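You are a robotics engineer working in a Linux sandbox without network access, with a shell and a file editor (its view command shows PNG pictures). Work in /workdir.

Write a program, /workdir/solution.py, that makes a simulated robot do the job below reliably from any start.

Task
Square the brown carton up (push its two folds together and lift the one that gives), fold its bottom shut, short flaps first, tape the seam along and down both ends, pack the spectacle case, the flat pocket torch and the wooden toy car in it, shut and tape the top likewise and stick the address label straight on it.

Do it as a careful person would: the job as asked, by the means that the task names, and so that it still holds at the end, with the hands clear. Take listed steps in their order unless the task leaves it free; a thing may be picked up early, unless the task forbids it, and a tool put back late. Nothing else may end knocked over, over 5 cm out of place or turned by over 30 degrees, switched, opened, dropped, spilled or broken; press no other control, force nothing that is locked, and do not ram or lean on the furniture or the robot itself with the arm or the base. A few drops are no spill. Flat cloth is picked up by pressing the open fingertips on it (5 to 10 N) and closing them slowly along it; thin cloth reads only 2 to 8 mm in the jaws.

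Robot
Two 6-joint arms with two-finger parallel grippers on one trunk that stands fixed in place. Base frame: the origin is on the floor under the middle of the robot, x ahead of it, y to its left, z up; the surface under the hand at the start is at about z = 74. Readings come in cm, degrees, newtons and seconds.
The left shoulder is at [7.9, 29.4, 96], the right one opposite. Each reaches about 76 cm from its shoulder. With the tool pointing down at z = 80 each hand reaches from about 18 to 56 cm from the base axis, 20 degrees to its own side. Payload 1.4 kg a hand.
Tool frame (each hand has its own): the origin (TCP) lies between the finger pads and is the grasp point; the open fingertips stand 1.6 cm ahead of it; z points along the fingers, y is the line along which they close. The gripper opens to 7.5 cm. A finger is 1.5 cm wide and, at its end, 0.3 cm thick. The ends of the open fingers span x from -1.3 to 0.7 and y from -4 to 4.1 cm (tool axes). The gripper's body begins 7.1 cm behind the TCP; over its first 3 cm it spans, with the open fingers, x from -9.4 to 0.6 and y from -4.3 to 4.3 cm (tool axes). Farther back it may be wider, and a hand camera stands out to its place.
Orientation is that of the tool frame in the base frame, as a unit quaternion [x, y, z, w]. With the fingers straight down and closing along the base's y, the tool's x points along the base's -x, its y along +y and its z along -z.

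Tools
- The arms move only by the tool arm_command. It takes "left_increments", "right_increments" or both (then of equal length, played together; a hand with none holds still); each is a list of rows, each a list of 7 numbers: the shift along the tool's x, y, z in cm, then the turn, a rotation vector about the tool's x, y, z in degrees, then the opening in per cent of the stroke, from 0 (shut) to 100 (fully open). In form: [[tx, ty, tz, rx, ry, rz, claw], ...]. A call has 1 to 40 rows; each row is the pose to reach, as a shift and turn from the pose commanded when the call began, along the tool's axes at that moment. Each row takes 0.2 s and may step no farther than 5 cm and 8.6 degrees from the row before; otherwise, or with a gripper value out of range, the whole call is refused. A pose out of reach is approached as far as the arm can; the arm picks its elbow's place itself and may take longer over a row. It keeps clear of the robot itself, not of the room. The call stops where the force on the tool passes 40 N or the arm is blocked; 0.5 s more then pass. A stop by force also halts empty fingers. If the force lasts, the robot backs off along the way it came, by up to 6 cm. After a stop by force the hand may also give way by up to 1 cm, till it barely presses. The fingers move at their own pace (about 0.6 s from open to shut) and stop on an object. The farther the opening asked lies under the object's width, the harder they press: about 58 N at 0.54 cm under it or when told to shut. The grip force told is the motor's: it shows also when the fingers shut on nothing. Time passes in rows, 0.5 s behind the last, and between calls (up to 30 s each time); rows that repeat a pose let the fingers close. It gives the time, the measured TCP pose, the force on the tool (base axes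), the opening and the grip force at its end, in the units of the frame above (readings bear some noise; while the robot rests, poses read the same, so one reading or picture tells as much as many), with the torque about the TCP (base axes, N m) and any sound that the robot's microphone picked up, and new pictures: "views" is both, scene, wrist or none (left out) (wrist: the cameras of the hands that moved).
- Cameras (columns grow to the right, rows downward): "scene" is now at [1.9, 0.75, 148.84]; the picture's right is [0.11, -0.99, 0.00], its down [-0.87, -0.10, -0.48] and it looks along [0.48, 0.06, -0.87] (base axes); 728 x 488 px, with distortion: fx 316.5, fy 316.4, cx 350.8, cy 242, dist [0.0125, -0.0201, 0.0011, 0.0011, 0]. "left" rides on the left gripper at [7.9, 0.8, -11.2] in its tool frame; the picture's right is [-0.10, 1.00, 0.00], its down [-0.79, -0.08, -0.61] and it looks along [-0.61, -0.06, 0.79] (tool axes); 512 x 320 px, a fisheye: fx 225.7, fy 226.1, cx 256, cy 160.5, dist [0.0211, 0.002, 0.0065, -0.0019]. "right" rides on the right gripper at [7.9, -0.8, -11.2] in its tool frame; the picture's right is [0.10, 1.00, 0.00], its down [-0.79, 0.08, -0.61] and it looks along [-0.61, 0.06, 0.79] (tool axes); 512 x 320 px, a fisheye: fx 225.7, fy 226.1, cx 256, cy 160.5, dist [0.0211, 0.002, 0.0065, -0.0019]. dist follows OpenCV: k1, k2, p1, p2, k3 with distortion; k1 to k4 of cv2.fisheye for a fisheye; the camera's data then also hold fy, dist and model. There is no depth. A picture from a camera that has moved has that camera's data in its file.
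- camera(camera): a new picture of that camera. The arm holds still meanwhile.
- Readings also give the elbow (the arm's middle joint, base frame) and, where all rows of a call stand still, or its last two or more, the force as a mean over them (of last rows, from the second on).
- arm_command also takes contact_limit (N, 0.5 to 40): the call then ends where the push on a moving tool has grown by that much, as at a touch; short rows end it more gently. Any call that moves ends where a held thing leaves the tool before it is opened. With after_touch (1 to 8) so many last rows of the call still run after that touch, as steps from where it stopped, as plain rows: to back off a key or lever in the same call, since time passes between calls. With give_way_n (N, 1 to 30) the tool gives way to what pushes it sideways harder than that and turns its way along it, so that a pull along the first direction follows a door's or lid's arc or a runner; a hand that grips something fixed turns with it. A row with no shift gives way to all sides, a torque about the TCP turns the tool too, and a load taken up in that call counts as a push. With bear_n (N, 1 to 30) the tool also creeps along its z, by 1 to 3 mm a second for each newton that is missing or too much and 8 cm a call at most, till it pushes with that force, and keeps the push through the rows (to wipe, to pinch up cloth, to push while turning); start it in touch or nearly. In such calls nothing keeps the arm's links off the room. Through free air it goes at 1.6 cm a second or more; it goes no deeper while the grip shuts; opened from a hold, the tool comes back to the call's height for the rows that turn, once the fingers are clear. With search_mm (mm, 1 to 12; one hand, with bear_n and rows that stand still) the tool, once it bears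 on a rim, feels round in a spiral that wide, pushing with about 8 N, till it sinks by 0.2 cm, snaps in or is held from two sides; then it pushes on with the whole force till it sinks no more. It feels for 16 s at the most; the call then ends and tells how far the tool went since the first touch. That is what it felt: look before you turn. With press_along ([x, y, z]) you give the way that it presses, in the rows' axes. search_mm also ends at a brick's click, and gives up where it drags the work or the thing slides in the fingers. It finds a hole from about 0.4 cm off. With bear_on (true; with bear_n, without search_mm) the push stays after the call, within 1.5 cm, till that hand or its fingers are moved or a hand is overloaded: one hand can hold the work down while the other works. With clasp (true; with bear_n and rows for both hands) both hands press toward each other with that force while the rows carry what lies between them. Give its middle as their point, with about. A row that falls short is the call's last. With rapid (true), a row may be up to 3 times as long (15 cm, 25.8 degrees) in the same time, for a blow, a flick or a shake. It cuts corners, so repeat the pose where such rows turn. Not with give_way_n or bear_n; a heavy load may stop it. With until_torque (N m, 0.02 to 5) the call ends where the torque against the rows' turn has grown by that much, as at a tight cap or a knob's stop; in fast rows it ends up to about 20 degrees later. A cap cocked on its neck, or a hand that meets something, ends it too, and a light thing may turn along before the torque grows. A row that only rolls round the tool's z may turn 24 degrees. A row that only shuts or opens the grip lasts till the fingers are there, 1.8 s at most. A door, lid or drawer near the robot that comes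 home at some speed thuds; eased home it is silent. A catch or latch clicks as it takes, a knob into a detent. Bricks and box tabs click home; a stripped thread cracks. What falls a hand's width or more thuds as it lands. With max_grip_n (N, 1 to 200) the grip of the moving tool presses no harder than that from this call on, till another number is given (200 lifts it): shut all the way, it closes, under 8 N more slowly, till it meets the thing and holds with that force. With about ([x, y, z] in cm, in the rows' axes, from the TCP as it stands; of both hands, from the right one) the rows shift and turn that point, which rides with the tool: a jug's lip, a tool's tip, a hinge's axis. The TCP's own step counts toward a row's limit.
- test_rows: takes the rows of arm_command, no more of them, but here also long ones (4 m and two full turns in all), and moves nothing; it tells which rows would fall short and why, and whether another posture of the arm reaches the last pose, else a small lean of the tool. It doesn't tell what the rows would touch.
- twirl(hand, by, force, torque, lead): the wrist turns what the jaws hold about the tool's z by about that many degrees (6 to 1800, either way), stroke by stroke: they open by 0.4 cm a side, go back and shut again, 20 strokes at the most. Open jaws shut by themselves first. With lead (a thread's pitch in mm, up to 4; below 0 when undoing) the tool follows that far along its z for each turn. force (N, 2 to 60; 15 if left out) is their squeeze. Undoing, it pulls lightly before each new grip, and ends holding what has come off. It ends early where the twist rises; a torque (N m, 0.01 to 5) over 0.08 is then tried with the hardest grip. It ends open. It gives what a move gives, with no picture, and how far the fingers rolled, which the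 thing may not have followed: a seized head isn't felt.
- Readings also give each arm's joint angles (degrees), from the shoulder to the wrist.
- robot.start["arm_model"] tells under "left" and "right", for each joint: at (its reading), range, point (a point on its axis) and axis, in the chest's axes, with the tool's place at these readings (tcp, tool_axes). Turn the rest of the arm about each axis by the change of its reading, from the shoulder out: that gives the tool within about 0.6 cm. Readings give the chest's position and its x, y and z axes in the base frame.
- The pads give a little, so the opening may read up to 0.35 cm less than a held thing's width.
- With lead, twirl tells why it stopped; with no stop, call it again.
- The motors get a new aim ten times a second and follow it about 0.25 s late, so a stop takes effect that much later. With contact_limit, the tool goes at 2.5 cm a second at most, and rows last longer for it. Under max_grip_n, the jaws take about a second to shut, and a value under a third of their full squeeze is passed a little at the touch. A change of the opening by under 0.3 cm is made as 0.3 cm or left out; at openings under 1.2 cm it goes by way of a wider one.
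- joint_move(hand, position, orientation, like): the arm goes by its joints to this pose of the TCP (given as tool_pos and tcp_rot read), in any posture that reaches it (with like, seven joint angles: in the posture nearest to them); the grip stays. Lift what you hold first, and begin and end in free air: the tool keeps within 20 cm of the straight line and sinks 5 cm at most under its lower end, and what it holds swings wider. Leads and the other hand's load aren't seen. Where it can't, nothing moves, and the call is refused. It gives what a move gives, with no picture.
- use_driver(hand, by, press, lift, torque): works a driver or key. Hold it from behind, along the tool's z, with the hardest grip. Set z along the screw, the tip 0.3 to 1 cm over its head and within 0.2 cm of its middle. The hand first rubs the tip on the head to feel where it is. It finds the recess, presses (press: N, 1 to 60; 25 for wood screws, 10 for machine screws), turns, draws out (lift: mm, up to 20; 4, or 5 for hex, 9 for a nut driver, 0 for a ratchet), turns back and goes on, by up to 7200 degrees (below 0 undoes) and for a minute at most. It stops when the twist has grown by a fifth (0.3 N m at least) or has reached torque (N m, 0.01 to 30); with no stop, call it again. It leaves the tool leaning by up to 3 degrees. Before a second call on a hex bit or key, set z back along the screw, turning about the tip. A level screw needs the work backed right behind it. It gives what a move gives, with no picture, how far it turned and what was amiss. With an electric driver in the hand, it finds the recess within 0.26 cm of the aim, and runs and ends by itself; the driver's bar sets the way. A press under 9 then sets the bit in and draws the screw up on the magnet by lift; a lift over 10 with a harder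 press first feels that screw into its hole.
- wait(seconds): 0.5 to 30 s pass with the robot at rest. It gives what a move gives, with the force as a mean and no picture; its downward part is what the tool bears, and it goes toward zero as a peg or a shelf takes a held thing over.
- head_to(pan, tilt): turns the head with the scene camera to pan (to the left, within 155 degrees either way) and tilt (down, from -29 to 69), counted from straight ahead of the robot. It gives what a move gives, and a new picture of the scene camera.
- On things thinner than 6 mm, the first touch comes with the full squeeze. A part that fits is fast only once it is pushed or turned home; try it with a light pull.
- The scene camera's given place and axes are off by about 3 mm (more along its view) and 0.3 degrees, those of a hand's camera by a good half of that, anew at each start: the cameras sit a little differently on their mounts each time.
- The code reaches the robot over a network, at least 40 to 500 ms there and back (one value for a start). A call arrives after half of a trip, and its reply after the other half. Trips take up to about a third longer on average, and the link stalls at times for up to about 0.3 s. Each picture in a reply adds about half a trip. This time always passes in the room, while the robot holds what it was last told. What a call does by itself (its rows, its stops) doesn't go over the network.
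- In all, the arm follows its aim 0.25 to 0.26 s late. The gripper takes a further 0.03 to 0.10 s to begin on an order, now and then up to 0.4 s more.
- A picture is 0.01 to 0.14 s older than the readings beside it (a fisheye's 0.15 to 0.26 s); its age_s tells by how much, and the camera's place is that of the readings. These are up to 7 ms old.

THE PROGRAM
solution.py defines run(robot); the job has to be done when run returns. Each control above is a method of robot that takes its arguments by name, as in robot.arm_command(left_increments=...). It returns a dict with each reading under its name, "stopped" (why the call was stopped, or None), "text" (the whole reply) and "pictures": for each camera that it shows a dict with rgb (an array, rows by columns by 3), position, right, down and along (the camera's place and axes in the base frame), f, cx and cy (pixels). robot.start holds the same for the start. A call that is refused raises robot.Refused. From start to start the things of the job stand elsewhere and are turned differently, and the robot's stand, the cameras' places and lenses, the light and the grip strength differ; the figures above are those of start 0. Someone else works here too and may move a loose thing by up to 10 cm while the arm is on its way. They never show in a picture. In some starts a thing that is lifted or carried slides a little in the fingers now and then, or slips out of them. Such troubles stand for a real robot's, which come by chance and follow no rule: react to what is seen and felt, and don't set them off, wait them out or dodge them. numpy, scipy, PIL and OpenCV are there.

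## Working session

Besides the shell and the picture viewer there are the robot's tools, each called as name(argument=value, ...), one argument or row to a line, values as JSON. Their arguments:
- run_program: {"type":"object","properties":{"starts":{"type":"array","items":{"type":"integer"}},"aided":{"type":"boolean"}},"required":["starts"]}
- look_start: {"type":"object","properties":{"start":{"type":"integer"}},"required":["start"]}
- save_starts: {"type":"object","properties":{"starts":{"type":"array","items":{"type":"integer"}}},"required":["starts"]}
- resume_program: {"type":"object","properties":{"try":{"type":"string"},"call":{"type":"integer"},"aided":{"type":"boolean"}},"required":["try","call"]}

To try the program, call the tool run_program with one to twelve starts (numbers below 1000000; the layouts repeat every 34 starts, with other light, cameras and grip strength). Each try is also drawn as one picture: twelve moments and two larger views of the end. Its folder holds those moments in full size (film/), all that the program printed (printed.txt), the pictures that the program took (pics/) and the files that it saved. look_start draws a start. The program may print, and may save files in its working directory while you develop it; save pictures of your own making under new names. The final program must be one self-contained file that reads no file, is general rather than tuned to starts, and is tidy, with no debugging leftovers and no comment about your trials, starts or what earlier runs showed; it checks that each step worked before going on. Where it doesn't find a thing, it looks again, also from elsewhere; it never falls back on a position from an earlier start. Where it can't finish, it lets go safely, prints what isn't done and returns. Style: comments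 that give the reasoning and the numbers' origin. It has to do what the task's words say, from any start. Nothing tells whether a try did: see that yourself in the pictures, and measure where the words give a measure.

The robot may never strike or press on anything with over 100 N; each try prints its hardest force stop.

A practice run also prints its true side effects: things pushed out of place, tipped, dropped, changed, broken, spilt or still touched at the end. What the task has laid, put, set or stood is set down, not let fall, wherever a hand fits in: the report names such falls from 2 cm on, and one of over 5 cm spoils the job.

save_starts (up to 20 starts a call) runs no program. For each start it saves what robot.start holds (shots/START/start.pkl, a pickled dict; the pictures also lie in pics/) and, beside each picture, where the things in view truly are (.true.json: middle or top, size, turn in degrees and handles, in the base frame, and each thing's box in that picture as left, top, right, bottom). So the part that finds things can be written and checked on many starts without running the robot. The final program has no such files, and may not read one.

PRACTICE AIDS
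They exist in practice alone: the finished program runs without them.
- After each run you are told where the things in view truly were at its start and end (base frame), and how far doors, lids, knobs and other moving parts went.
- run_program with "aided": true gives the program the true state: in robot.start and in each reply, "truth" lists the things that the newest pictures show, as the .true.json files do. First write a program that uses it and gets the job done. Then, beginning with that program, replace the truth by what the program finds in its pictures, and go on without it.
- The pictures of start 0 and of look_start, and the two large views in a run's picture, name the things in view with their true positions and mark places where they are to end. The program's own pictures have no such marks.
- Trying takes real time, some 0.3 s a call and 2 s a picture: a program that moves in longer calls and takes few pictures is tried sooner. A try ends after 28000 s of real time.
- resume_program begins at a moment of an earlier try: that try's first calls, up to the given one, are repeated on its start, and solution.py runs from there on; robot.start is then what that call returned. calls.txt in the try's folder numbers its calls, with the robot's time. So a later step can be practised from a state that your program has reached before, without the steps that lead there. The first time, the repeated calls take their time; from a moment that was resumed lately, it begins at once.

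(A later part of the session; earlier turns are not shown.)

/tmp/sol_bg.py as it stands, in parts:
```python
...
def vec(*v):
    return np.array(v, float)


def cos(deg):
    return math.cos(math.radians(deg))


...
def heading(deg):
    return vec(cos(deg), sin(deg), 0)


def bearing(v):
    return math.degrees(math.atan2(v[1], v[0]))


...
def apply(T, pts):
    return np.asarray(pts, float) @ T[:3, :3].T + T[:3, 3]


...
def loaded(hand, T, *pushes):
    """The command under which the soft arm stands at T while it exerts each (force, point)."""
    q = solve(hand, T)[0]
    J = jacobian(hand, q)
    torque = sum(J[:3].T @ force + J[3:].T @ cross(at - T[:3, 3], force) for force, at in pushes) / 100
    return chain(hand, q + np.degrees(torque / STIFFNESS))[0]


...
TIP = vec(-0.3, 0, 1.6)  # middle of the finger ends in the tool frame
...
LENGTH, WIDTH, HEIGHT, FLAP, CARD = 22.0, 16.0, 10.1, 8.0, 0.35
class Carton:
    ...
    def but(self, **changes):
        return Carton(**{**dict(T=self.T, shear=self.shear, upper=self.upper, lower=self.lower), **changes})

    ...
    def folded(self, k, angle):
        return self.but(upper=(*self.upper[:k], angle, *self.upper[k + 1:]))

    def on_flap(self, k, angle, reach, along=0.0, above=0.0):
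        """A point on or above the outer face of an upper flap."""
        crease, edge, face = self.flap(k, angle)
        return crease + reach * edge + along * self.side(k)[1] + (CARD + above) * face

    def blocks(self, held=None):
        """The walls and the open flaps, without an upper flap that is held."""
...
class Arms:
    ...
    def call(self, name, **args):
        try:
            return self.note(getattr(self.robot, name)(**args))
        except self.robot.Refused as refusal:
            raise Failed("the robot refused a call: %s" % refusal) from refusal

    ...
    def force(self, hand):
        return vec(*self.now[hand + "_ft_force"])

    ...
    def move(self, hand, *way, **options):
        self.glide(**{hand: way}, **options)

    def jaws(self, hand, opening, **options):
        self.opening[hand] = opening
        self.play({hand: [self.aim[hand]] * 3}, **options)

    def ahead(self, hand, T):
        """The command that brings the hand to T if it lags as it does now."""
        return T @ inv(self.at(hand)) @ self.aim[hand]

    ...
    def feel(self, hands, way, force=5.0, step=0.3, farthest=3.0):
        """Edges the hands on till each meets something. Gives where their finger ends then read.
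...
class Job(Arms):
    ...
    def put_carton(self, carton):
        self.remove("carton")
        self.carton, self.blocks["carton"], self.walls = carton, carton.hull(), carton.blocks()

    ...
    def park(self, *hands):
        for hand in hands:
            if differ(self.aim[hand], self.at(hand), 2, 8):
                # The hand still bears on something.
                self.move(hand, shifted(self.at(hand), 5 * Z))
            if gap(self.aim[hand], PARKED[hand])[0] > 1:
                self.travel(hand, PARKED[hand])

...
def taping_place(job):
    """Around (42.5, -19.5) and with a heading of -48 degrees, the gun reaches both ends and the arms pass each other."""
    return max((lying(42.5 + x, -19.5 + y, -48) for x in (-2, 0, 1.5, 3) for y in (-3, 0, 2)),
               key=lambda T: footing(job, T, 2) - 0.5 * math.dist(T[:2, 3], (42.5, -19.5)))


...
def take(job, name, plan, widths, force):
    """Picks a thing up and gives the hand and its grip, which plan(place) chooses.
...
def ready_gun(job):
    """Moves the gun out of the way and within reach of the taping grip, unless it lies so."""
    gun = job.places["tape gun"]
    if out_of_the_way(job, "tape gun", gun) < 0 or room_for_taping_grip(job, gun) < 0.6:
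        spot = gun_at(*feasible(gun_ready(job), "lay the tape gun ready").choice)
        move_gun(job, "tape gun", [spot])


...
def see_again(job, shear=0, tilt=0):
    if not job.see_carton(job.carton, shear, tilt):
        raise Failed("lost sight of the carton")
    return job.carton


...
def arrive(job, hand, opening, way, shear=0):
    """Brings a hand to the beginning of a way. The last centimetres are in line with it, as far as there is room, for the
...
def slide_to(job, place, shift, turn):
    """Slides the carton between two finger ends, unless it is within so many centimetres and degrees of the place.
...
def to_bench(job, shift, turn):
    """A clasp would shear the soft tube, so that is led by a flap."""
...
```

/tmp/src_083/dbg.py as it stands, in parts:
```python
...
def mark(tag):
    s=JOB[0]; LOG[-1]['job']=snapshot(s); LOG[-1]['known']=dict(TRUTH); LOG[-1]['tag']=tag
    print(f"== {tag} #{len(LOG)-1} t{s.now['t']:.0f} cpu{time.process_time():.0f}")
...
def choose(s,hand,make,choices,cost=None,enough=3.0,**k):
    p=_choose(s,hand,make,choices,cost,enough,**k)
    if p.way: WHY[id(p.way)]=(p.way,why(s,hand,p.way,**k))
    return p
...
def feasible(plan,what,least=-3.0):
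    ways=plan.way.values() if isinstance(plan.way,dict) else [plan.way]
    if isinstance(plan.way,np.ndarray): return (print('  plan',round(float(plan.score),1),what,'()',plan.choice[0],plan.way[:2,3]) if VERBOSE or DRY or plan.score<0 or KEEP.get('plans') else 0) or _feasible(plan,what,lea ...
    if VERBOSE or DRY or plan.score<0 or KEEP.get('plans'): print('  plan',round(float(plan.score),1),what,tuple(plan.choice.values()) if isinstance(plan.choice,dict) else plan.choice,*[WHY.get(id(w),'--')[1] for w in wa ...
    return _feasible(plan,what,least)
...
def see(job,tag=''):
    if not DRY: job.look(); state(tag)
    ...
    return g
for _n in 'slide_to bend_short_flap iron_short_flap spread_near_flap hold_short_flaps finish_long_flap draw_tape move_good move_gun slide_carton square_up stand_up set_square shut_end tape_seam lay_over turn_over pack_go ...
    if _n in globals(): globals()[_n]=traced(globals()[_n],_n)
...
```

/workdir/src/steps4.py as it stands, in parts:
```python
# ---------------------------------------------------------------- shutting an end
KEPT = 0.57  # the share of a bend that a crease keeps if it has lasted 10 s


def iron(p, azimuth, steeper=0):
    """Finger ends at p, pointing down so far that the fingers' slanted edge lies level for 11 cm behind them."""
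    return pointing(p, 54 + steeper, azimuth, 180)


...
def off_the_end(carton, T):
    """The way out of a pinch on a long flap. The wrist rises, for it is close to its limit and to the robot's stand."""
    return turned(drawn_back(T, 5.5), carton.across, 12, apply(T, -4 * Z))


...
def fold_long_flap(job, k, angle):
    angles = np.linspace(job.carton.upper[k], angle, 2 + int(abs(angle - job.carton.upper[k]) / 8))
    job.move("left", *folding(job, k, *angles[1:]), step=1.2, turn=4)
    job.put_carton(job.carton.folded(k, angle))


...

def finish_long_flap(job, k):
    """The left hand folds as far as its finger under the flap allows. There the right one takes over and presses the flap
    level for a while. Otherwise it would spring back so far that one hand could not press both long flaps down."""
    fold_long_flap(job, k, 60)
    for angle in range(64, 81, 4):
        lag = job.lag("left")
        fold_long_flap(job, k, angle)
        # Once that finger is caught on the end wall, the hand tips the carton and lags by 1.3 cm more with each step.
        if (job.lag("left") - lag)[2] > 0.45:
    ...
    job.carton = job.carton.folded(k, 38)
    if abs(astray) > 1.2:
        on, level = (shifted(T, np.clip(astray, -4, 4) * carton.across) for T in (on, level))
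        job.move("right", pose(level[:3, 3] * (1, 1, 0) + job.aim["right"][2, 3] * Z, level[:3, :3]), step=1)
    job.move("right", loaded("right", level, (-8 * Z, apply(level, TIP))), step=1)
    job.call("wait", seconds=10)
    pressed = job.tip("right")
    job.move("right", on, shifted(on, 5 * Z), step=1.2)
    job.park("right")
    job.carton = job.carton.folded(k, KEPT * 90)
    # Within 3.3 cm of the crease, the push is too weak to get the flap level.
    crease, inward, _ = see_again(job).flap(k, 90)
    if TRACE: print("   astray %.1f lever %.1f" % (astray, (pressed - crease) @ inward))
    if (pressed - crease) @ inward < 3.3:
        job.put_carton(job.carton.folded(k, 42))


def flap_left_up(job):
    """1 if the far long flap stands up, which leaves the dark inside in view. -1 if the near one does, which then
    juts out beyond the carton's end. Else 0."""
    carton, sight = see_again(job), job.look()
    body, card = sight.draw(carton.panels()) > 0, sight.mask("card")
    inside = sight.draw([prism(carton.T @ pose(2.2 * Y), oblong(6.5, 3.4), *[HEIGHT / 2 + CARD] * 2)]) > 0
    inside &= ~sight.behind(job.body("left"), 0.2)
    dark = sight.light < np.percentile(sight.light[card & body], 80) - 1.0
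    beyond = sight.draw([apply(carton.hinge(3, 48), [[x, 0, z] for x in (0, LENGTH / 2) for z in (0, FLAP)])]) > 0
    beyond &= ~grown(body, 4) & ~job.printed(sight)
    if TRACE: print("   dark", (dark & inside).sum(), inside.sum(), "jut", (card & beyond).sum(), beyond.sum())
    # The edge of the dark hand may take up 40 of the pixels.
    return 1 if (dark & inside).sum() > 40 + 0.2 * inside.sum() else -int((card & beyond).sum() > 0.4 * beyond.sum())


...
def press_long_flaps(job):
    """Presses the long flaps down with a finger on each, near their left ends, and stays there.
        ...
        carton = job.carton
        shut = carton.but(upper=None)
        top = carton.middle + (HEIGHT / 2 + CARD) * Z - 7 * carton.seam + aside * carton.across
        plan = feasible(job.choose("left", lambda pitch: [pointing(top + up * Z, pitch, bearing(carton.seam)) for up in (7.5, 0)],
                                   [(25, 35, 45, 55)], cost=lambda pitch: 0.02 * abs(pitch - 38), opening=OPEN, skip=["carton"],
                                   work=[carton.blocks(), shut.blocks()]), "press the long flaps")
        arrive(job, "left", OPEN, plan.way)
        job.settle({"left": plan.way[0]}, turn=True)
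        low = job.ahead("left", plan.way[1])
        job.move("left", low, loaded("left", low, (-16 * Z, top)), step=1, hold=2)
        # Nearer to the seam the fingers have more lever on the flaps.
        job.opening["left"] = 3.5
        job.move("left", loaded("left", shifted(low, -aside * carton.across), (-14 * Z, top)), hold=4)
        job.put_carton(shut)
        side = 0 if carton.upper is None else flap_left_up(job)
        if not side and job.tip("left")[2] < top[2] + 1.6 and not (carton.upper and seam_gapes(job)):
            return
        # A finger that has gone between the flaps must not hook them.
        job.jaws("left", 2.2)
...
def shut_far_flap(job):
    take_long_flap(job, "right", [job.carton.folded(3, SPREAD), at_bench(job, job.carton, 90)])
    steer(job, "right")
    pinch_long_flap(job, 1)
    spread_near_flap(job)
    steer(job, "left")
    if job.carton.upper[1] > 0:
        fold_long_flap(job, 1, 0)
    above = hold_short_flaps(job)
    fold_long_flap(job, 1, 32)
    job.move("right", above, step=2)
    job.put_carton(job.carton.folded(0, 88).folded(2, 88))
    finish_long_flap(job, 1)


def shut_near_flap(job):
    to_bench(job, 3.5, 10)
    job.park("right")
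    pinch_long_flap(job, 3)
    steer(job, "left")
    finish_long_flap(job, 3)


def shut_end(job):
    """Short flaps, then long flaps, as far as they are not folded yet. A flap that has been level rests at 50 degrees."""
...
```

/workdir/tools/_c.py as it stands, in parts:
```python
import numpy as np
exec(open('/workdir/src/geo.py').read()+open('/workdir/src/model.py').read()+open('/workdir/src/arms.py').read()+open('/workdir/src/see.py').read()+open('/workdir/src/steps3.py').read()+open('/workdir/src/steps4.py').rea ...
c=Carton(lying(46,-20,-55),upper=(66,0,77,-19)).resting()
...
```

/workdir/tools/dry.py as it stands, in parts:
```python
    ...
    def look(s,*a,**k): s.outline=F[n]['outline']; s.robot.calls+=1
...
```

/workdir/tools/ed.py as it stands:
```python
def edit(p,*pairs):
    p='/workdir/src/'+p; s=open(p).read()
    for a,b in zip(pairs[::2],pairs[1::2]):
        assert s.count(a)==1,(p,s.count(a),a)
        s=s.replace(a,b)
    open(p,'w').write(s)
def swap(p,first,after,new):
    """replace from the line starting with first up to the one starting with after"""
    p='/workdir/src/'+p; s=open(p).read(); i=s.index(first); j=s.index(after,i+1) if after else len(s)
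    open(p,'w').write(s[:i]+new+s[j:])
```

View /tmp/m.png

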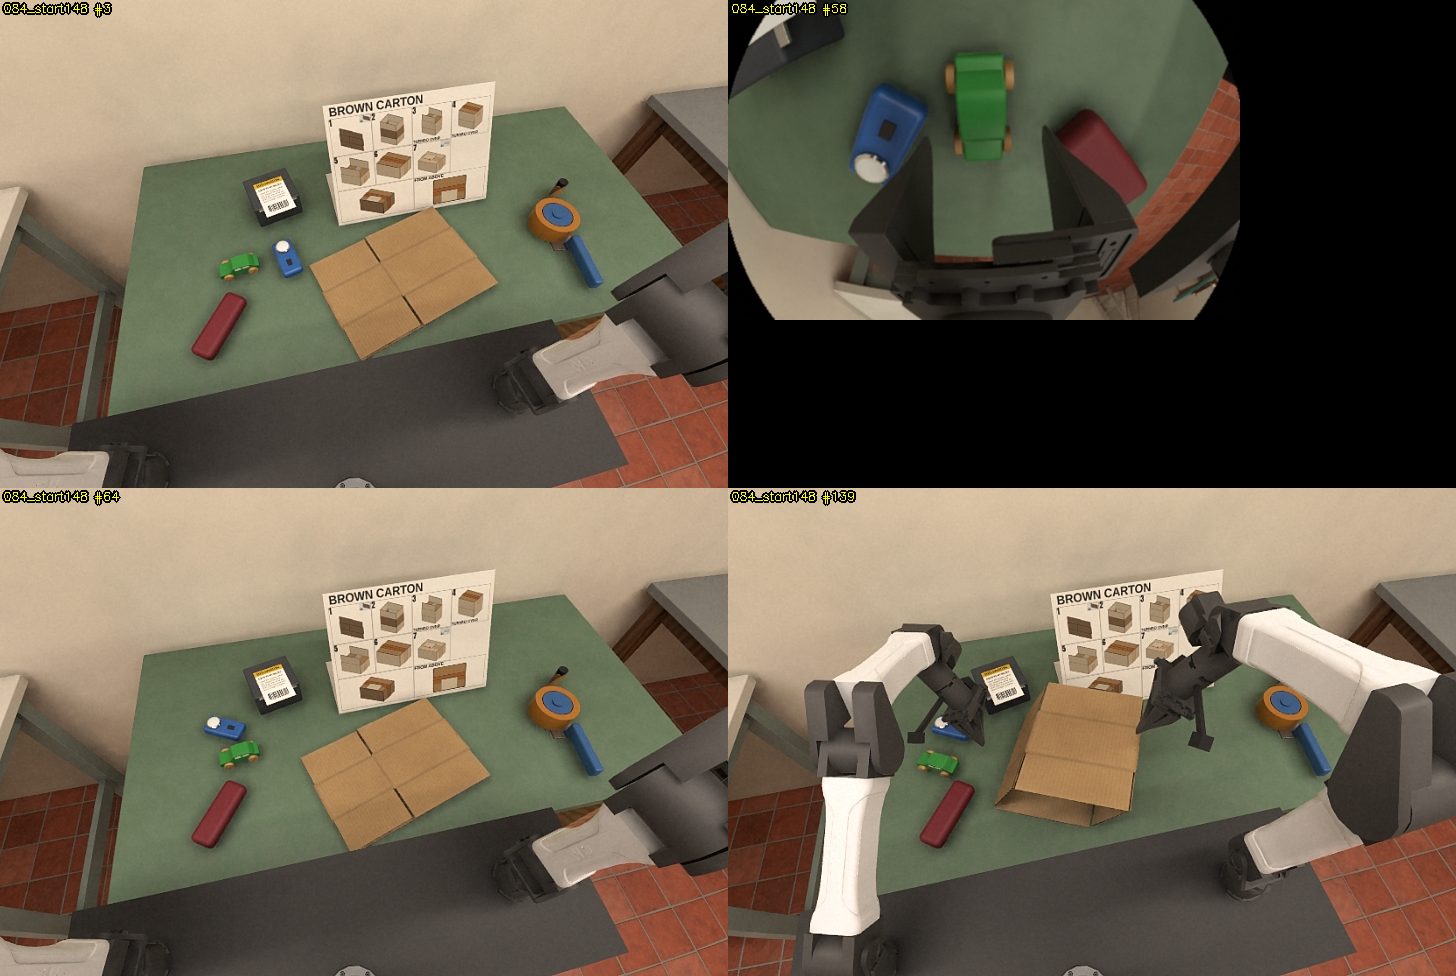

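```bash
cd /workdir && cat src/steps2.py
```

```text
# ---------------------------------------------------------------- loose things
HOVER = 4.5  # the finger ends then pass 2 cm over the tallest of the goods


def good_grip(end, lean, along=0.0, side=0.0):
    """The hand across a thing's width, leaning toward one end, with the finger ends 1.1 cm over the table."""
    R = rot(X, side) @ frame(vec(end * sin(lean), 0, -cos(lean)), x=-end * X)
    return pose([-end * along, 0, 1.1 + 1.6 * cos(lean) + 0.6 * sin(abs(lean)) + 2 * sin(abs(side))], R)


def gun_grip(lean, along, flip, side=0.0):
    """The hand on the gun's handle, leaning toward the roller. With flip -1 the camera is on the roller's side."""
    return pose([along, HANDLE_Y, -0.3 + sin(abs(side))], rot(X, side) @ frame(vec(sin(lean), 0, -cos(lean)), y=flip * Y))


# Only with this grip, near the roll and with the camera forward, does the wrist reach all along the seam.
TAPING_GRIP = gun_grip(20, -19.5, -1)


def come_down(T):
    return [shifted(T, HOVER * Z), T]


def take(job, name, plan, widths, force):
    """Picks a thing up and gives the hand and its grip, which plan(place) chooses.

    The hand's own camera has the last word, as the thing may have been moved and the hand is not quite where it reads.
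    """
    from_afar, fresh = job.places[name], False
    for _ in range(6):
        place = job.places[name]
        hand, grip = plan(place)
        job.opening[hand] = OPEN
        job.travel(hand, come_down(place @ grip)[0])
        if not job.find(name, job.look(hand)) and not fresh:
            job.search(name)
            moved, from_afar, fresh = differ(job.places[name], from_afar, 1, 5), job.places[name], True
            if not moved:
                job.put(name, place)
            continue
        fresh = False
        over, goal = come_down(job.places[name] @ grip)
        planned, score = (job.rate(hand, come_down(low), OPEN, list(job.blocks)) for low in (place @ grip, goal))
        if differ(goal, place @ grip, 2.5, 15) or score < min(0.8, planned - 0.6):
            continue
        job.settle({hand: over}, turn=True)
        job.move(hand, job.ahead(hand, goal), step=1.2)
        job.settle({hand: goal}, 0.4)
        job.jaws(hand, 0, max_grip_n=force)
        if widths[0] < job.width(hand) < widths[1]:
            job.held[hand] = name, grip, job.places[name]
            job.remove(name)
            job.load[hand] = filled(KINDS[name].blocks(inv(grip) @ pose(0 * Z)))
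            return hand, grip
        let_go(job, hand)
    raise Failed("cannot get hold of the " + name)


def let_go(job, hand, opening=OPEN, rise=HOVER + 1):
    job.held.pop(hand, None)
    job.load[hand] = job.load[hand][:0]
    job.jaws(hand, opening, max_grip_n=200)
    if rise:
        job.move(hand, shifted(job.aim[hand], rise * Z))


def set_down(job, hand, place=None, grip=None):
    """Lays a held thing at a place, or else back where it was."""
    name, old_grip, old_place = job.held[hand]
    place, grip = old_place if place is None else place, old_grip if grip is None else grip
    over, goal = come_down(place @ grip)
    job.travel(hand, over, 0.75)
    job.move(hand, shifted(goal, 1.2 * Z), step=1.5)
    job.move(hand, shifted(job.ahead(hand, goal), -0.1 * Z), step=0.6, hold=1)
    let_go(job, hand)
    job.put(name, place)
    job.park(hand)


def again_if_lost(step):
    """Repeats a step with a loose thing if that slipped out of the fingers, once it is found again."""
    def repeated(job, name, *args):
        for left in range(3, -1, -1):
            try:
                return step(job, name, *args)
            except Slipped:
                if not left or not job.held:
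                    raise
                let_go(job, *job.held, rise=2)
                job.search(name)
    return repeated


def good_grips(job, name, place, hand, upright=False):
    """The grips with which a hand can take a good there, the best first, each with its score."""
    found = []
    choices = [(0, 6), [0], [0]] if upright else [(0, 15, 30, 42, 50), np.linspace(0, GOODS[name][1][0] / 2 - 2, 3), (0, -12, 12)]
    for end, lean, along, side in itertools.product((1, -1), *choices):
        grip, cost = good_grip(end, lean, along, side), 0.015 * lean + 0.3 * along + 0.08 * abs(side)
        score = min(2.0, job.rate(hand, come_down(place @ grip), OPEN, [name], floor=-3)) - cost
        if score > -4:
            found.append(Plan(score, hand, grip))
    return sorted(found, key=lambda plan: -plan.score)


def take_good(job, name, plan):
    width = GOODS[name][1][1]
    # The car's body is 1.7 cm narrower than its wheels.
    hand, grip = take(job, name, plan, (width - 2.3, width + 0.7), 35)
    job.move(hand, shifted(job.aim[hand], HOVER * Z), step=1.5)
    return hand, grip


def out_of_the_way(job, name, place):
    """How far a thing at this place is from the room that the work needs."""
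    spheres = filled(KINDS[name].blocks(place))
    free = room(spheres, [bench_room(job)])
    return min(free, apart(spheres, job.reserved) - 1) if len(job.reserved) and free > -9 else free


def lies_clear(job, name, place):
    """The gun's handle may jut out over the table's edge, for the gun rests on its roll."""
    blocks = KINDS[name].blocks(place)
    return job.inside_edge(corners(blocks[0])) > 1.5 and room(filled(blocks), job.others(name)) > 2


def moving_plan(job, name, wanted, pull=0.0):
    """The hand, the grip and the nearest free spot that is wanted(place) for one of the goods.

    With a pull, spots count for less as they lie beyond 43 cm from the right shoulder.
    """
    def cost(i):
        return 0.015 * math.dist(spots[i][:2, 3], start[:2, 3]) + pull * max(0, math.dist(spots[i][:2, 3], BASE["right"][:2]) - 43)

    start, best = job.places[name], Plan(-99.0, None, None)
    spots = [lying(*spot) for spot in itertools.product(range(22, 62, 3), range(-9, 52, 3), range(0, 360, 30))]
    suits = lru_cache(None)(lambda i: lies_clear(job, name, spots[i]) and wanted(spots[i]))
    for score, hand, grip in sorted((plan for hand in HANDS for plan in good_grips(job, name, start, hand)[:6]),
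                                    key=lambda plan: -plan.score):
        if score > best.score + 0.5:
            plan = job.choose(hand, lambda i: solve(hand, spots[i] @ grip)[1] > 3 and suits(i) and come_down(spots[i] @ grip),
                              [range(len(spots))], cost, enough=2.0, opening=OPEN, skip=[name],
                              mates=job.shapes(other(hand), [PARKED[other(hand)]] * 2))
            if min(score, plan.score) > best.score:
                best = Plan(min(score, plan.score), (hand, grip), spots[plan.choice[0]])
    return best


@again_if_lost
def move_good(job, name, *wishes):
    """If something is moved meanwhile, the chosen spot may be taken, and the good goes back where it was."""
    plans = []

    def plan(place):
        plans.append(feasible(moving_plan(job, name, *wishes), "move the " + name, -4))
        job.park(other(plans[-1].choice[0]))
        return plans[-1].choice

    hand, grip = take_good(job, name, plan)
    job.travel(hand, come_down(plans[-1].way @ grip)[0], 0.75)
    quiet = job.review(job.look())
    set_down(job, hand, plans[-1].way if quiet else None)
    job.search(*[name] if quiet else [good for good in GOODS if good in job.places])


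def gun_at(x, y, yaw):
    """The lying gun whose handle is gripped at (x, y)."""
    return lying(x, y, yaw) @ pose([19.5, -HANDLE_Y, GUN_HALF])


def take_gun(job, plan):
    """The place from which the gun is first taken is its home. The head tells that better than the hand's camera."""
    places = []

    def noted(place):
        places.append(place)
        return "right", plan(place)

    take(job, "tape gun", noted, (1.6, 3.0), 200)
    if job.gun_home is None:
        job.gun_home = places[-1]
    job.move("right", shifted(job.aim["right"], (HOVER + 1) * Z), step=1.5)


@again_if_lost
def move_gun(job, name, goals):
    """Lays the gun at the first of the goals that the hand reaches well, with a grip that suits both places.

    Where the handle lies across the arm's reach, the hand has to lean sideways; the jaws then turn the gun with them.
    """
    plans = []

    def plan(place):
        def way(i, lean, along, flip, first, last):
            return come_down(place @ gun_grip(lean, along, flip, first)) + come_down(goals[i] @ gun_grip(lean, along, flip, last))

        def cost(i, lean, along, flip, first, last):
            return 0.1 * i + 0.01 * abs(lean - 20) - 0.15 * (along + 21) + 0.06 * (abs(first) + abs(last))

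        choices = [range(len(goals)), range(-10, 51, 10), (-21, -24, -26), (1, -1), (0, -9, 9, -18, 18, -28), (0, -8, 8)]
        plans.append(feasible(job.choose("right", way, choices, cost, enough=1.5, opening=OPEN, skip=[name]), "move the tape gun"))
        return gun_grip(*plans[-1].choice[1:5])

    take_gun(job, plan)
    i, lean, along, flip, _, last = plans[-1].choice
    set_down(job, "right", goals[i], gun_grip(lean, along, flip, last))


def gun_ready(job):
    """The spot nearest to the gun, out of the way, where it can be taken with the taping grip."""
    start = (job.places["tape gun"] @ TAPING_GRIP)[:2, 3]

    def way(*place):
        gun = gun_at(*place)
        good = solve("right", gun @ TAPING_GRIP)[1] > 4 and lies_clear(job, "tape gun", gun)
        good = good and out_of_the_way(job, "tape gun", gun) > 1.5
        return good and come_down(gun @ TAPING_GRIP) + come_down(gun @ gun_grip(30, -21, 1))

    return job.choose("right", way, [range(20, 50, 2), range(-78, -44, 2), range(-20, 91, 10)], enough=2.0, opening=OPEN,
                      cost=lambda x, y, yaw: 0.02 * math.dist((x, y), start) + 0.005 * abs(yaw), skip=["tape gun"])


def room_for_taping_grip(job, gun):
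    return job.rate("right", come_down(gun @ TAPING_GRIP), OPEN, ["tape gun"])


def ready_gun(job):
    """Moves the gun out of the way and within reach of the taping grip, unless it lies so."""
    gun = job.places["tape gun"]
    if out_of_the_way(job, "tape gun", gun) < 0 or room_for_taping_grip(job, gun) < 0.6:
        spot = gun_at(*feasible(gun_ready(job), "lay the tape gun ready").choice)
        move_gun(job, "tape gun", [spot])


def make_room(job):
    """Moves aside the loose things that are in the way. Tells whether there were any."""
    names = [name for name in LOOSE if name in job.places and out_of_the_way(job, name, job.places[name]) < 0]
    for name in sorted(names, key=lambda n: -job.places[n][1, 3]):
        if name in GOODS:
            move_good(job, name, lambda place: out_of_the_way(job, name, place) > 2.5)
        else:
            ready_gun(job)
    return bool(names)


def return_gun(job):
    """Lays the gun back where it was, or as near to that as the hand reaches."""
    home, middle = job.gun_home, apply(job.gun_home, GUN_MIDDLE)
    nearer = -outward("right", pose(middle))
    for tries, leeway in enumerate((2, 3.2, 3.6, 4.2)):
        job.search("tape gun")
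        if not differ(job.places["tape gun"] @ pose(GUN_MIDDLE), home @ pose(GUN_MIDDLE), leeway, 5.5 * leeway):
            return
        if tries < 3:
            move_gun(job, "tape gun", [shifted(turned(home, Z, turn, middle), by * nearer)
                                       for by in (0, 1.2, 2.4) for turn in (0, -8, -16)])
    raise Failed("the tape gun is not back in its place")
```

```bash
cd /workdir
sed -n 1,125p src/see.py
```

```text
# ---------------------------------------------------------------- seeing
# Colours as log(red / green) and log(blue / green), less those of the table. That cancels the
# light and the camera's cast: what is left varies by about 0.03.
TINTS = {"table": (0, 0), "card": (0.4, -0.16), "tape": (0.6, -0.5), "red": (0.98, 0.28), "blue": (-0.22, 0.55),
         "lime": (-0.6, -0.5), "grey": (0.17, 0.17), "floor": (0.7, 0)}


def log_colours(rgb):
    c = np.log(cv2.GaussianBlur(rgb, (0, 0), 0.8).astype(np.float32) + 4)
    return np.dstack([c[..., 0] - c[..., 1], c[..., 2] - c[..., 1], c[..., 1]])


def table_colour(rgb):
    """The colour of the dull green table, or None if hardly any of it shows."""
    c = log_colours(rgb)
    green = (np.abs(c[..., 0] + 0.18) < 0.15) & (np.abs(c[..., 1] + 0.3) < 0.2)
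    return np.median(c[green], 0) if green.mean() > 0.03 else None


def corners(block):
    return apply(block.T, np.array(list(itertools.product((-1, 1), repeat=3))) * block.half)


def prism(T, outline, low, high):
    """The points of an outline in the xy plane of T, at two heights."""
    return apply(T, [[x, y, z] for x, y in outline for z in (low, high)])


def oblong(length, width, round_by=0.0):
    return [(i * (length / 2 - a), j * (width / 2 - b)) for i in (-1, 1) for j in (-1, 1)
            for a, b in ((round_by, 0), (0, round_by))]


def circle(x, y, radius):
    return [(x + radius * cos(a), y + radius * sin(a)) for a in range(0, 360, 20)]


def lying(x, y, yaw):
    return pose([x, y, TABLE], rot(Z, yaw))


def grown(mask, by):
    return cv2.dilate(mask.astype(np.uint8), cv2.getStructuringElement(cv2.MORPH_ELLIPSE, (2 * by + 1,) * 2)) > 0


class Sight(View):
    """A view whose pixels are sorted by colour. Things are found by fitting their outlines to these."""

    def __init__(self, pic, table, tcp=None):
        super().__init__(pic)
        self.tcp = tcp  # of the hand that carries the camera
        c = log_colours(self.rgb) - table
        self.light = c[..., 2]
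        self.kinds = np.argmin([np.hypot(c[..., 0] - a, c[..., 1] - b) for a, b in TINTS.values()], 0)
        # The fingers are so dark that their tint means nothing.
        self.kinds[self.light < -2.0] = list(TINTS).index("grey")

    def mask(self, *names):
        return np.isin(self.kinds, [list(TINTS).index(name) for name in names])

    def draw(self, solids, window=None, zoom=1):
        """The silhouette of convex solids, each given by its points, within a window (x, y, width, height)."""
        x, y, w, h = window or (0, 0, *self.kinds.shape[::-1])
        canvas = np.zeros((h * zoom, w * zoom), np.uint8)
        px = ((self.project(np.vstack(solids)) - (x, y) + 0.5) * zoom - 0.5) * 16
        for part in np.split(px.round().astype(np.int32), np.cumsum([len(s) for s in solids])[:-1]):
            cv2.fillConvexPoly(canvas, cv2.convexHull(part), 1, shift=4)
        return canvas

    def behind(self, spheres, margin=1.5):
        """The pixels that these balls may cover."""
        cube = np.array([unit(d) for d in itertools.product((-1, 0, 1), repeat=3) if any(d)])
        ahead = [b for b in spheres if (b[:3] - self.T[:3, 3]) @ self.T[:3, 2] > b[3] + margin]
        return self.draw([b[:3] + (b[3] + margin) * cube for b in ahead]) > 0 if ahead else self.kinds < 0

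    def blobs(self, mask, z, least):
        """The middles, on the level z, of the three largest patches that cover at least so many square cm."""
        _, _, stats, middles = cv2.connectedComponentsWithStats(mask.astype(np.uint8))
        found = []
        for i in 1 + np.argsort(-stats[1:, 4])[:3]:
            p = self.on_plane(middles[i], z * Z)[0]
            if stats[i, 4] * (np.linalg.norm(p - self.T[:3, 3]) / self.K[0, 0]) ** 2 > least:
                found.append(p)
        return found

    def fit(self, score, solids, starts, spread):
        """The parameters whose silhouette gathers the most score (1 for the thing, -1 against it, 0 unknown).

        The search begins at the best of the starts; what the picture leaves open stays there. Also gives
        the shares of the silhouette that speak for it and against it.
        """
        score, spread = score.astype(np.float32), np.asarray(spread, float)
        start = np.asarray(max(starts, key=lambda p: score[self.draw(solids(*p)) > 0].sum()), float)
        window = cv2.boundingRect(grown(self.draw(solids(*start)), 25).astype(np.uint8))
        x, y, w, h = window
        if not w:
            return start, 0.0, 1.0
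        zoom = 3 if w * h < 12000 else 2
        fine = cv2.resize(score[y:y + h, x:x + w], None, fx=zoom, fy=zoom)

        def loss(p):
            inside = self.draw(solids(*p), window, zoom)
            return 5 * np.sum(((p - start) / spread) ** 2) - cv2.mean(fine, inside)[0] * cv2.countNonZero(inside) / zoom**2

        best = start
        for size in (1, -0.5, 0.25):
            simplex = np.vstack([best, best + np.diag(spread * size)])
            options = dict(initial_simplex=simplex, xatol=0.05, fatol=0.5, maxfev=70 * len(start))
            best = minimize(loss, best, method="Nelder-Mead", options=options).x
        inside = fine[self.draw(solids(*best), window, zoom) > 0]
        return (best, np.mean(inside > 0.5), np.mean(inside < -0.5)) if len(inside) else (start, 0.0, 1.0)

    def search(self, score, solids, seeds, yaws, least, long=False):
        """The pose on the table of a thing whose solids(pose) lie round one of the seeds, or None.

        A hand is tilted by some degrees against its reading. To its camera the table then seems tilted, which would
        misplace a long thing by 3 cm if it were not fitted too.
        """
        def seen(x, y, yaw, *tilt):
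            T = lying(x, y, yaw)
            return solids(pose(self.tcp, from_rotvec([*tilt, 0])) @ shifted(T, -self.tcp) if tilt else T)

        count = 5 if long and self.fisheye else 3
```

```bash
cd /workdir && grep -n "def \|^class " src/arms.py src/geo.py | cut -c1-170; sed -n '/def lag/,/def shape/p' src/arms.py; cat tools/resume.py | head -30; cat src/e44.py src/e47.py
```

```text
src/arms.py:4:class Failed(Exception):
src/arms.py:8:class Stopped(Failed):
src/arms.py:12:class Slipped(Stopped):
src/arms.py:16:class Missed(Failed):
src/arms.py:20:def differ(A, B, shift, turn):
src/arms.py:25:def other(hand):
src/arms.py:29:def tip_at(p, R):
src/arms.py:34:def pointing(p, pitch, azimuth, roll=0):
src/arms.py:40:def drawn_back(T, by):
src/arms.py:44:def outward(hand, T):
src/arms.py:49:def steps(A, B, step, turn):
src/arms.py:57:def strictly(free):
src/arms.py:62:def feasible(plan, what, least=-3.0):
src/arms.py:69:class Arms:
src/arms.py:72:    def __init__(self, robot):
src/arms.py:82:    def note(self, reply):
src/arms.py:88:    def call(self, name, **args):
src/arms.py:94:    def at(self, hand):
src/arms.py:97:    def tip(self, hand):
src/arms.py:100:    def lag(self, hand):
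src/arms.py:103:    def width(self, hand):
src/arms.py:106:    def force(self, hand):
src/arms.py:109:    def play(self, paths, **options):
src/arms.py:130:    def glide(self, left=(), right=(), step=2.5, turn=7, hold=0, **options):
src/arms.py:142:    def move(self, hand, *way, **options):
src/arms.py:145:    def jaws(self, hand, opening, **options):
src/arms.py:149:    def ahead(self, hand, T):
src/arms.py:153:    def settle(self, goals, within=0.25, axes=(1, 1, 1), turn=False):
src/arms.py:164:    def feel(self, hands, way, force=5.0, step=0.3, farthest=3.0):
src/arms.py:179:    def press(self, hand, T, force):
src/arms.py:191:    def body(self, hand):
src/arms.py:195:    def shape(self, hand, q, opening=None):
src/arms.py:203:    def shapes(self, hand, way, opening=None):
src/arms.py:206:    def clearances(self, hand, q, mate):
src/arms.py:212:    def route(self, hand, goal, keep=3.0):
src/arms.py:219:        def free(q):
src/arms.py:225:        def joined(a, b):
src/arms.py:265:    def travel(self, hand, goal, pace=1.0):
src/arms.py:283:    def rows_to(self, hand, goal, pace):
src/arms.py:298:    def rate(self, hand, way, opening=None, skip=(), work=None, mates=None, floor=-99.0):
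src/arms.py:325:    def choose(self, hand, make, choices, cost=None, enough=3.0, **rating):
src/arms.py:337:    def choose_both(self, make, choices, **options):
src/geo.py:18:def vec(*v):
src/geo.py:22:def cos(deg):
src/geo.py:26:def sin(deg):
src/geo.py:30:def acos(c):
src/geo.py:34:def unit(v):
src/geo.py:39:def cross(a, b):
src/geo.py:43:def rot(axis, deg):
src/geo.py:52:def rotvec(R):
src/geo.py:56:def from_rotvec(v):
src/geo.py:60:def frame(z, y=None, x=None):
src/geo.py:70:def heading(deg):
src/geo.py:74:def bearing(v):
src/geo.py:78:def wrap(deg, period=360):
src/geo.py:82:def pose(p, R=np.eye(3)):
src/geo.py:88:def inv(T):
src/geo.py:92:def apply(T, pts):
src/geo.py:96:def shifted(T, d):
src/geo.py:100:def turned(T, axis, deg, about):
src/geo.py:106:def gap(A, B):
src/geo.py:111:def blend(A, B, t):
src/geo.py:127:def angles_of(hand, reading):
src/geo.py:132:def chain(hand, q):
src/geo.py:143:def solve(hand, T):
src/geo.py:161:class View:
src/geo.py:164:    def __init__(self, pic):
src/geo.py:173:    def project(self, pts):
src/geo.py:191:    def rays(self, px):
src/geo.py:206:    def on_plane(self, px, point, normal=Z):
src/geo.py:210:    def warp(self, origin, du, dv, size, image=None):
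src/geo.py:217:def jacobian(hand, q):
src/geo.py:231:def loaded(hand, T, *pushes):
    def lag(self, hand):
        return self.tip(hand) - apply(self.aim[hand], TIP)

    def width(self, hand):
        return self.now[hand + "_grip_width"]

    def force(self, hand):
        return vec(*self.now[hand + "_ft_force"])

    def play(self, paths, **options):
        """One row for each pose."""
        count = max(map(len, paths.values()))
        paths = {h: p + p[-1:] * (count - len(p)) for h, p in paths.items()}
        for i in range(0, count, 40):
            for h, path in paths.items():
                moves = [inv(self.aim[h]) @ T for T in path[i:i + 40]]
                claw = float(np.clip(self.opening[h] / 0.075, 0, 100))
                options[h + "_increments"] = [[*M[:3, 3].tolist(), *rotvec(M[:3, :3]).tolist(), claw] for M in moves]
            reply = self.call("arm_command", **options)
            for h, path in paths.items():
                short = reply["stopped"] or h + " hand out of reach" in reply["text"]
                self.aim[h] = self.at(h) if short else path[i:i + 40][-1]
            slipped = "left the tool" in str(reply["stopped"])
            if slipped and all(self.opening[h] > 2 for h in paths):
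                # Jaws that are not shut have only brushed something.
                row = i + int(re.search(r"row (\d+)", reply["stopped"])[1]) - 1
                return self.glide(**{h: path[row:] for h, path in paths.items()})
            if reply["stopped"]:
                raise (Slipped if slipped else Stopped)("a move was %s" % reply["stopped"])

    def glide(self, left=(), right=(), step=2.5, turn=7, hold=0, **options):
        """Straight moves through the given poses, both hands in step."""
        ways = {h: list(w) for h, w in zip(HANDS, (left, right)) if len(w)}
        paths, last = {h: [] for h in ways}, dict(self.aim)
        for i in range(max(map(len, ways.values()))):
            goals = {h: w[min(i, len(w) - 1)] for h, w in ways.items()}
            n = max(steps(last[h], T, step, turn) for h, T in goals.items())
            for h, T in goals.items():
                paths[h] += [blend(last[h], T, (k + 1) / n) for k in range(n)]
            last = goals
        self.play({h: p + p[-1:] * hold for h, p in paths.items()}, **options)

    def move(self, hand, *way, **options):
        self.glide(**{hand: way}, **options)

    def jaws(self, hand, opening, **options):
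        self.opening[hand] = opening
        self.play({hand: [self.aim[hand]] * 3}, **options)

    def ahead(self, hand, T):
        """The command that brings the hand to T if it lags as it does now."""
        return T @ inv(self.at(hand)) @ self.aim[hand]

    def settle(self, goals, within=0.25, axes=(1, 1, 1), turn=False):
        """Makes up for the soft joints' lag till the readings are at the goals. Gives the lag by hand."""
        if turn:
            self.glide(**{h: [self.ahead(h, T)] for h, T in goals.items()})
        for _ in range(2):
            errors = {h: (T[:3, 3] - self.at(h)[:3, 3]) * axes for h, T in goals.items()}
            if max(np.linalg.norm(e) for e in errors.values()) < within:
                break
            self.glide(**{h: [shifted(self.aim[h], np.clip(e, -1.5, 1.5))] for h, e in errors.items()})
        return {h: self.aim[h][:3, 3] - T[:3, 3] for h, T in goals.items()}

    def feel(self, hands, way, force=5.0, step=0.3, farthest=3.0):
        """Edges the hands on till each meets something. Gives where their finger ends then read.

        The hands must have come that way already, so that the joints' friction is in the first reading. Steps are
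        short since an upright hand is as stiff as 30 N a centimetre.
        """
        before = {h: self.force(h) @ way for h in hands}
        going = list(hands)
        for _ in range(int(farthest / step)):
            self.glide(**{h: [shifted(self.aim[h], step * way)] for h in going})
            going = [h for h in going if before[h] - self.force(h) @ way < force]
            if not going:
                break
        return {h: self.tip(h) for h in hands}

    def press(self, hand, T, force):
        """Pushes with the finger ends at T, and puts the push right by its reading. Along the fingers the hand is so stiff
        that an error of a few millimetres would drive them into the card."""
        goal, free, push = self.ahead(hand, T), self.force(hand), 0.6 * force
        # The command for a push lies centimetres to the side, so the hand has to touch first.
        self.move(hand, goal, step=1)
        for _ in range(3):
            self.move(hand, loaded(hand, goal, (push, apply(T, TIP))), step=1, hold=2)
            if (self.tip(hand) - apply(T, TIP)) @ unit(force) > 1.5:
                raise Stopped("there is nothing to press on")
            push = push + 0.8 * (force + self.force(hand) - free)

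    def body(self, hand):
        """Balls round an arm where it is now."""
        return self.shape(hand, solve(hand, self.at(hand))[0])

    def shape(self, hand, q, opening=None):
# tools/resume.py RUN(_startN) TAG[:nth]|logidx
import sys,pickle,glob,base64,zlib
d=glob.glob(f'/workdir/runs/{sys.argv[1]}*')[0]; L=pickle.load(open(d+'/log.pkl','rb'))
n=int([l for l in open(d+'/calls.txt') if l[0].isdigit()][-1].split()[0]); off=n-(len(L)-1)
a=sys.argv[2] if len(sys.argv)>2 else str(len(L)-2)
if a.isdigit(): i=int(a)
else:
    tag,_,k=a.partition(':'); i=[j for j,l in enumerate(L) if l.get('tag')==tag][int(k or -1)]
R={'truth':{}}
for l in L[:i+1]:
    R['job']=l.get('job',R.get('job')); R['truth'].update(l.get('known',{}))
    for t in l.get('truth') or []: R['truth'][t['name'].replace('brown carton ','')]=t
print("RESUME=%r"%base64.b64encode(zlib.compress(pickle.dumps(R))))
print(f'resume try {d.split("/")[-1]} call {i+off} (logidx {i})',file=sys.stderr)
def main(job):
    job.search(*KINDS); job.bench=choose_bench(job)
    for n in GOODS: job.remove(n)
    job.put_carton(Carton(job.bench,90,None,None).resting()); job.put('tape gun',gun_at(*gun_ready(job).choice))
    if os.environ.get('D'):
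        p=label_plan(job); job.opening['left']=4; q=solve('left',p.way[0])[0]; print(q,job.clearance('left',q),why(job,'left',p.way[:1],4),p.way[0][:3,3])
        for t in np.linspace(0,.3,7): qq=q+(solve('left',PARKED['left'])[0]-q)*t; print(round(t,2),chain('left',qq)[0][:3,3],why(job,'left',[chain('left',qq)[0]],4),round(job.clearance('left',qq),1))
    stick_label(job)
def main(job):
    carton=job.carton; seam=Seam(carton); job.opening['left']=0
    c0=None
    for off,along,pitch,az,roll in ((5.0,6,30,-95,-45),(5.8,6,30,-95,-45),(5.8,6,20,-95,-45)):
        pin=pointing(seam.top + along * seam.way + off * carton.across, pitch, az, roll); print('trial',off,along,pitch)
        job.travel('left',shifted(pin,4*Z)); low=job.ahead('left',pin)
        for f in (-1,0,3,7,11,16):
            job.move('left',shifted(low,1*Z) if f<0 else loaded('left',low,(-f*Z,apply(pin,TIP))),step=1,hold=1)
            if f in(0,7,16): job.look('left')
            job.look(); c=TRUTH['brown carton']; B=np.column_stack([seam.way,carton.across,Z])
            print(f,'tip',(job.tip('left')-seam.top)@B,'F',(job.force('left')@B).round(),'box',(vec(*c['centre'])-carton.side(3)[0])@B,wrap(c['yaw']-bearing(carton.seam),180).round(),c['tilt'],[round(TRUTH[k]['now']) for k in TRUTH if 'flap' in k])
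        job.move('left',shifted(job.at('left'),5*Z))
```

```bash
cd /workdir && cp -r src /tmp/src_084 && cat tools/ed.py && cat > /tmp/p2.py <<'E'
exec(open('/workdir/tools/ed.py').read())
swap('steps4.py','def finish_long_flap','def flap_left_up','''def bend_long_flap(job, k):
    """The left hand bends the flap that it holds till the crease has given, and leaves it where it will rest."""
    fold_long_flap(job, k, BENT)
    job.call("wait", seconds=10)
    fold_long_flap(job, k, KEPT * BENT - 2)
    job.jaws("left", 3.5)
    job.move("left", off_the_end(job.carton, job.aim["left"]), step=1.2, turn=3)
    job.park("left")
    see_again(job)


@again_if_missed
def iron_long_flaps(job):
    """Presses the bent long flaps level by their edges, or they would stay too far apart for two fingers to shut them.
    While the near one still stands up, the hand comes slantwise."""
    carton = job.carton
    bent = [k for k in (1, 3) if carton.upper[k] > 20]
    angles = np.linspace(min(carton.upper[k] for k in bent), 78, 5)
    cartons = [carton.but(upper=tuple(max(a, angle) if k in bent else a for k, a in enumerate(carton.upper)))
               for angle in (angles[0], *angles, 90)]
    edges = [np.array([c.on_flap(k, c.upper[k], FLAP) for k in bent]) for c in cartons]
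    middles = [vec(*e.mean(0)[:2], e[:, 2].max()) + (i == 0) * 2.5 * Z for i, e in enumerate(edges)]

    def way(along, swing):
        forward = heading(bearing(carton.across) + swing)
        return [iron(p + along * carton.seam + 5.3 * forward, bearing(forward)) for p in middles]

    work = [c.blocks() for c in cartons[:1]] + [c.folded(1, 120).folded(3, 120 if 3 in bent else c.upper[3]).blocks() for c in cartons[1:]]
    plan = feasible(job.choose("right", way, [(0, 3, 6, -3), range(-60, 61, 10)], opening=0, skip=["carton"], work=work, enough=2.5,
                               cost=lambda along, swing: 0.03 * abs(along) + 4 * (1 - cos(swing)) * (len(bent) - 0.6)), "press a long flap")
    arrive(job, "right", 0, plan.way)
    job.move("right", *[job.ahead("right", T) for T in plan.way[1:-1]], step=1.2)
    felt = job.feel(["right"], -Z, 9, 0.4, 4)["right"]
    if TRACE: print("   ironed", plan.choice, "%.1f" % (felt - apply(plan.way[-1], TIP))[2], job.force("right").round())
    if TRACE > 1: see(job)
    job.call("wait", seconds=10)
    job.move("right", *plan.way[-2::-1], step=1.5)
    for k in bent:
        job.put_carton(job.carton.folded(k, KEPT * 88))
    see_again(job)


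''')
edit('steps4.py','''KEPT = 0.57  # the share of a bend that a crease keeps if it has lasted 10 s
''','''KEPT = 0.57  # the share of a bend that a crease keeps if it has lasted 10 s
BENT = 66  # from about 74 degrees on, a finger under a long flap would meet the end wall
''','''    finish_long_flap(job, 1)
''','''    job.park("right")
    bend_long_flap(job, 1)
''','''    finish_long_flap(job, 3)
''','''    bend_long_flap(job, 3)
''','''        for _ in range(2):
            if job.carton.upper[k] < 48:
                step(job)
''','''        if job.carton.upper[k] < 28:
            step(job)
        if job.carton.upper[k] < 48:
            to_bench(job, 5, 15)
            iron_long_flaps(job)
''','''        low = job.ahead("left", plan.way[1])
        job.move("left", low, loaded("left", low, (-16 * Z, top)), step=1, hold=2)
''','''        if TRACE: job.look("left"); job.look(); mark("hover")
        low = job.ahead("left", plan.way[1])
        job.move("left", low, loaded("left", low, (-16 * Z, top)), step=1, hold=2)
''')
edit('dbg.py','finish_long_flap draw_tape','bend_long_flap iron_long_flaps draw_tape')
E
python3 /tmp/p2.py; cat > src/e50.py <<'E'
TRACE=2
def main(job):
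    KEEP['plans']=True
    shut_end(job)
    ready_gun(job); slide_to(job, taping_place(job), 2.2, 4)
    press_long_flaps(job); see(job)
E
cat src/e40.py; ./build e40 && LIM=9 ./py tools/dry.py -v 14 9 | grep -i "press a long\|FAILED\|margin\|^[0-9]"
```

```text
def edit(p,*pairs):
    p='/workdir/src/'+p; s=open(p).read()
    for a,b in zip(pairs[::2],pairs[1::2]):
        assert s.count(a)==1,(p,s.count(a),a)
        s=s.replace(a,b)
    open(p,'w').write(s)
def swap(p,first,after,new):
    """replace from the line starting with first up to the one starting with after"""
    p='/workdir/src/'+p; s=open(p).read(); i=s.index(first); j=s.index(after,i+1) if after else len(s)
    open(p,'w').write(s[:i]+new+s[j:])
def main(job):
    global TRACE; TRACE=1; KEEP['label']=1
    do_job(job); mark('done')
14: t1490 calls 667 cpu 36 bench 47 -23 -56 moves 6 open 50 -21 -95 -> 50 -22 -100
   plan 0.6 press a long flap (-3, 50) r work7/ball3@6=1.3
   plan -0.6 press a long flap (-3, 40) r work7/ball22@6=0.8
   plan 0.6 press a long flap (-3, 50) r work5/ball3@6=1.3
   plan -0.6 press a long flap (-3, 40) r work5/ball22@6=0.8
9: t1517 calls 691 cpu 118 bench 41 -26 -65 moves 6 slid 47 -14 -100 open 47 -14 -100
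   plan 0.6 press a long flap (-3, 50) r work7/ball3@6=1.3
   plan -0.8 press a long flap (-3, 50) r work7/ball3@6=1.3
   plan 0.6 press a long flap (-3, 50) r work5/ball3@6=1.3
   plan -0.8 press a long flap (-3, 50) r work5/ball3@6=1.3
```

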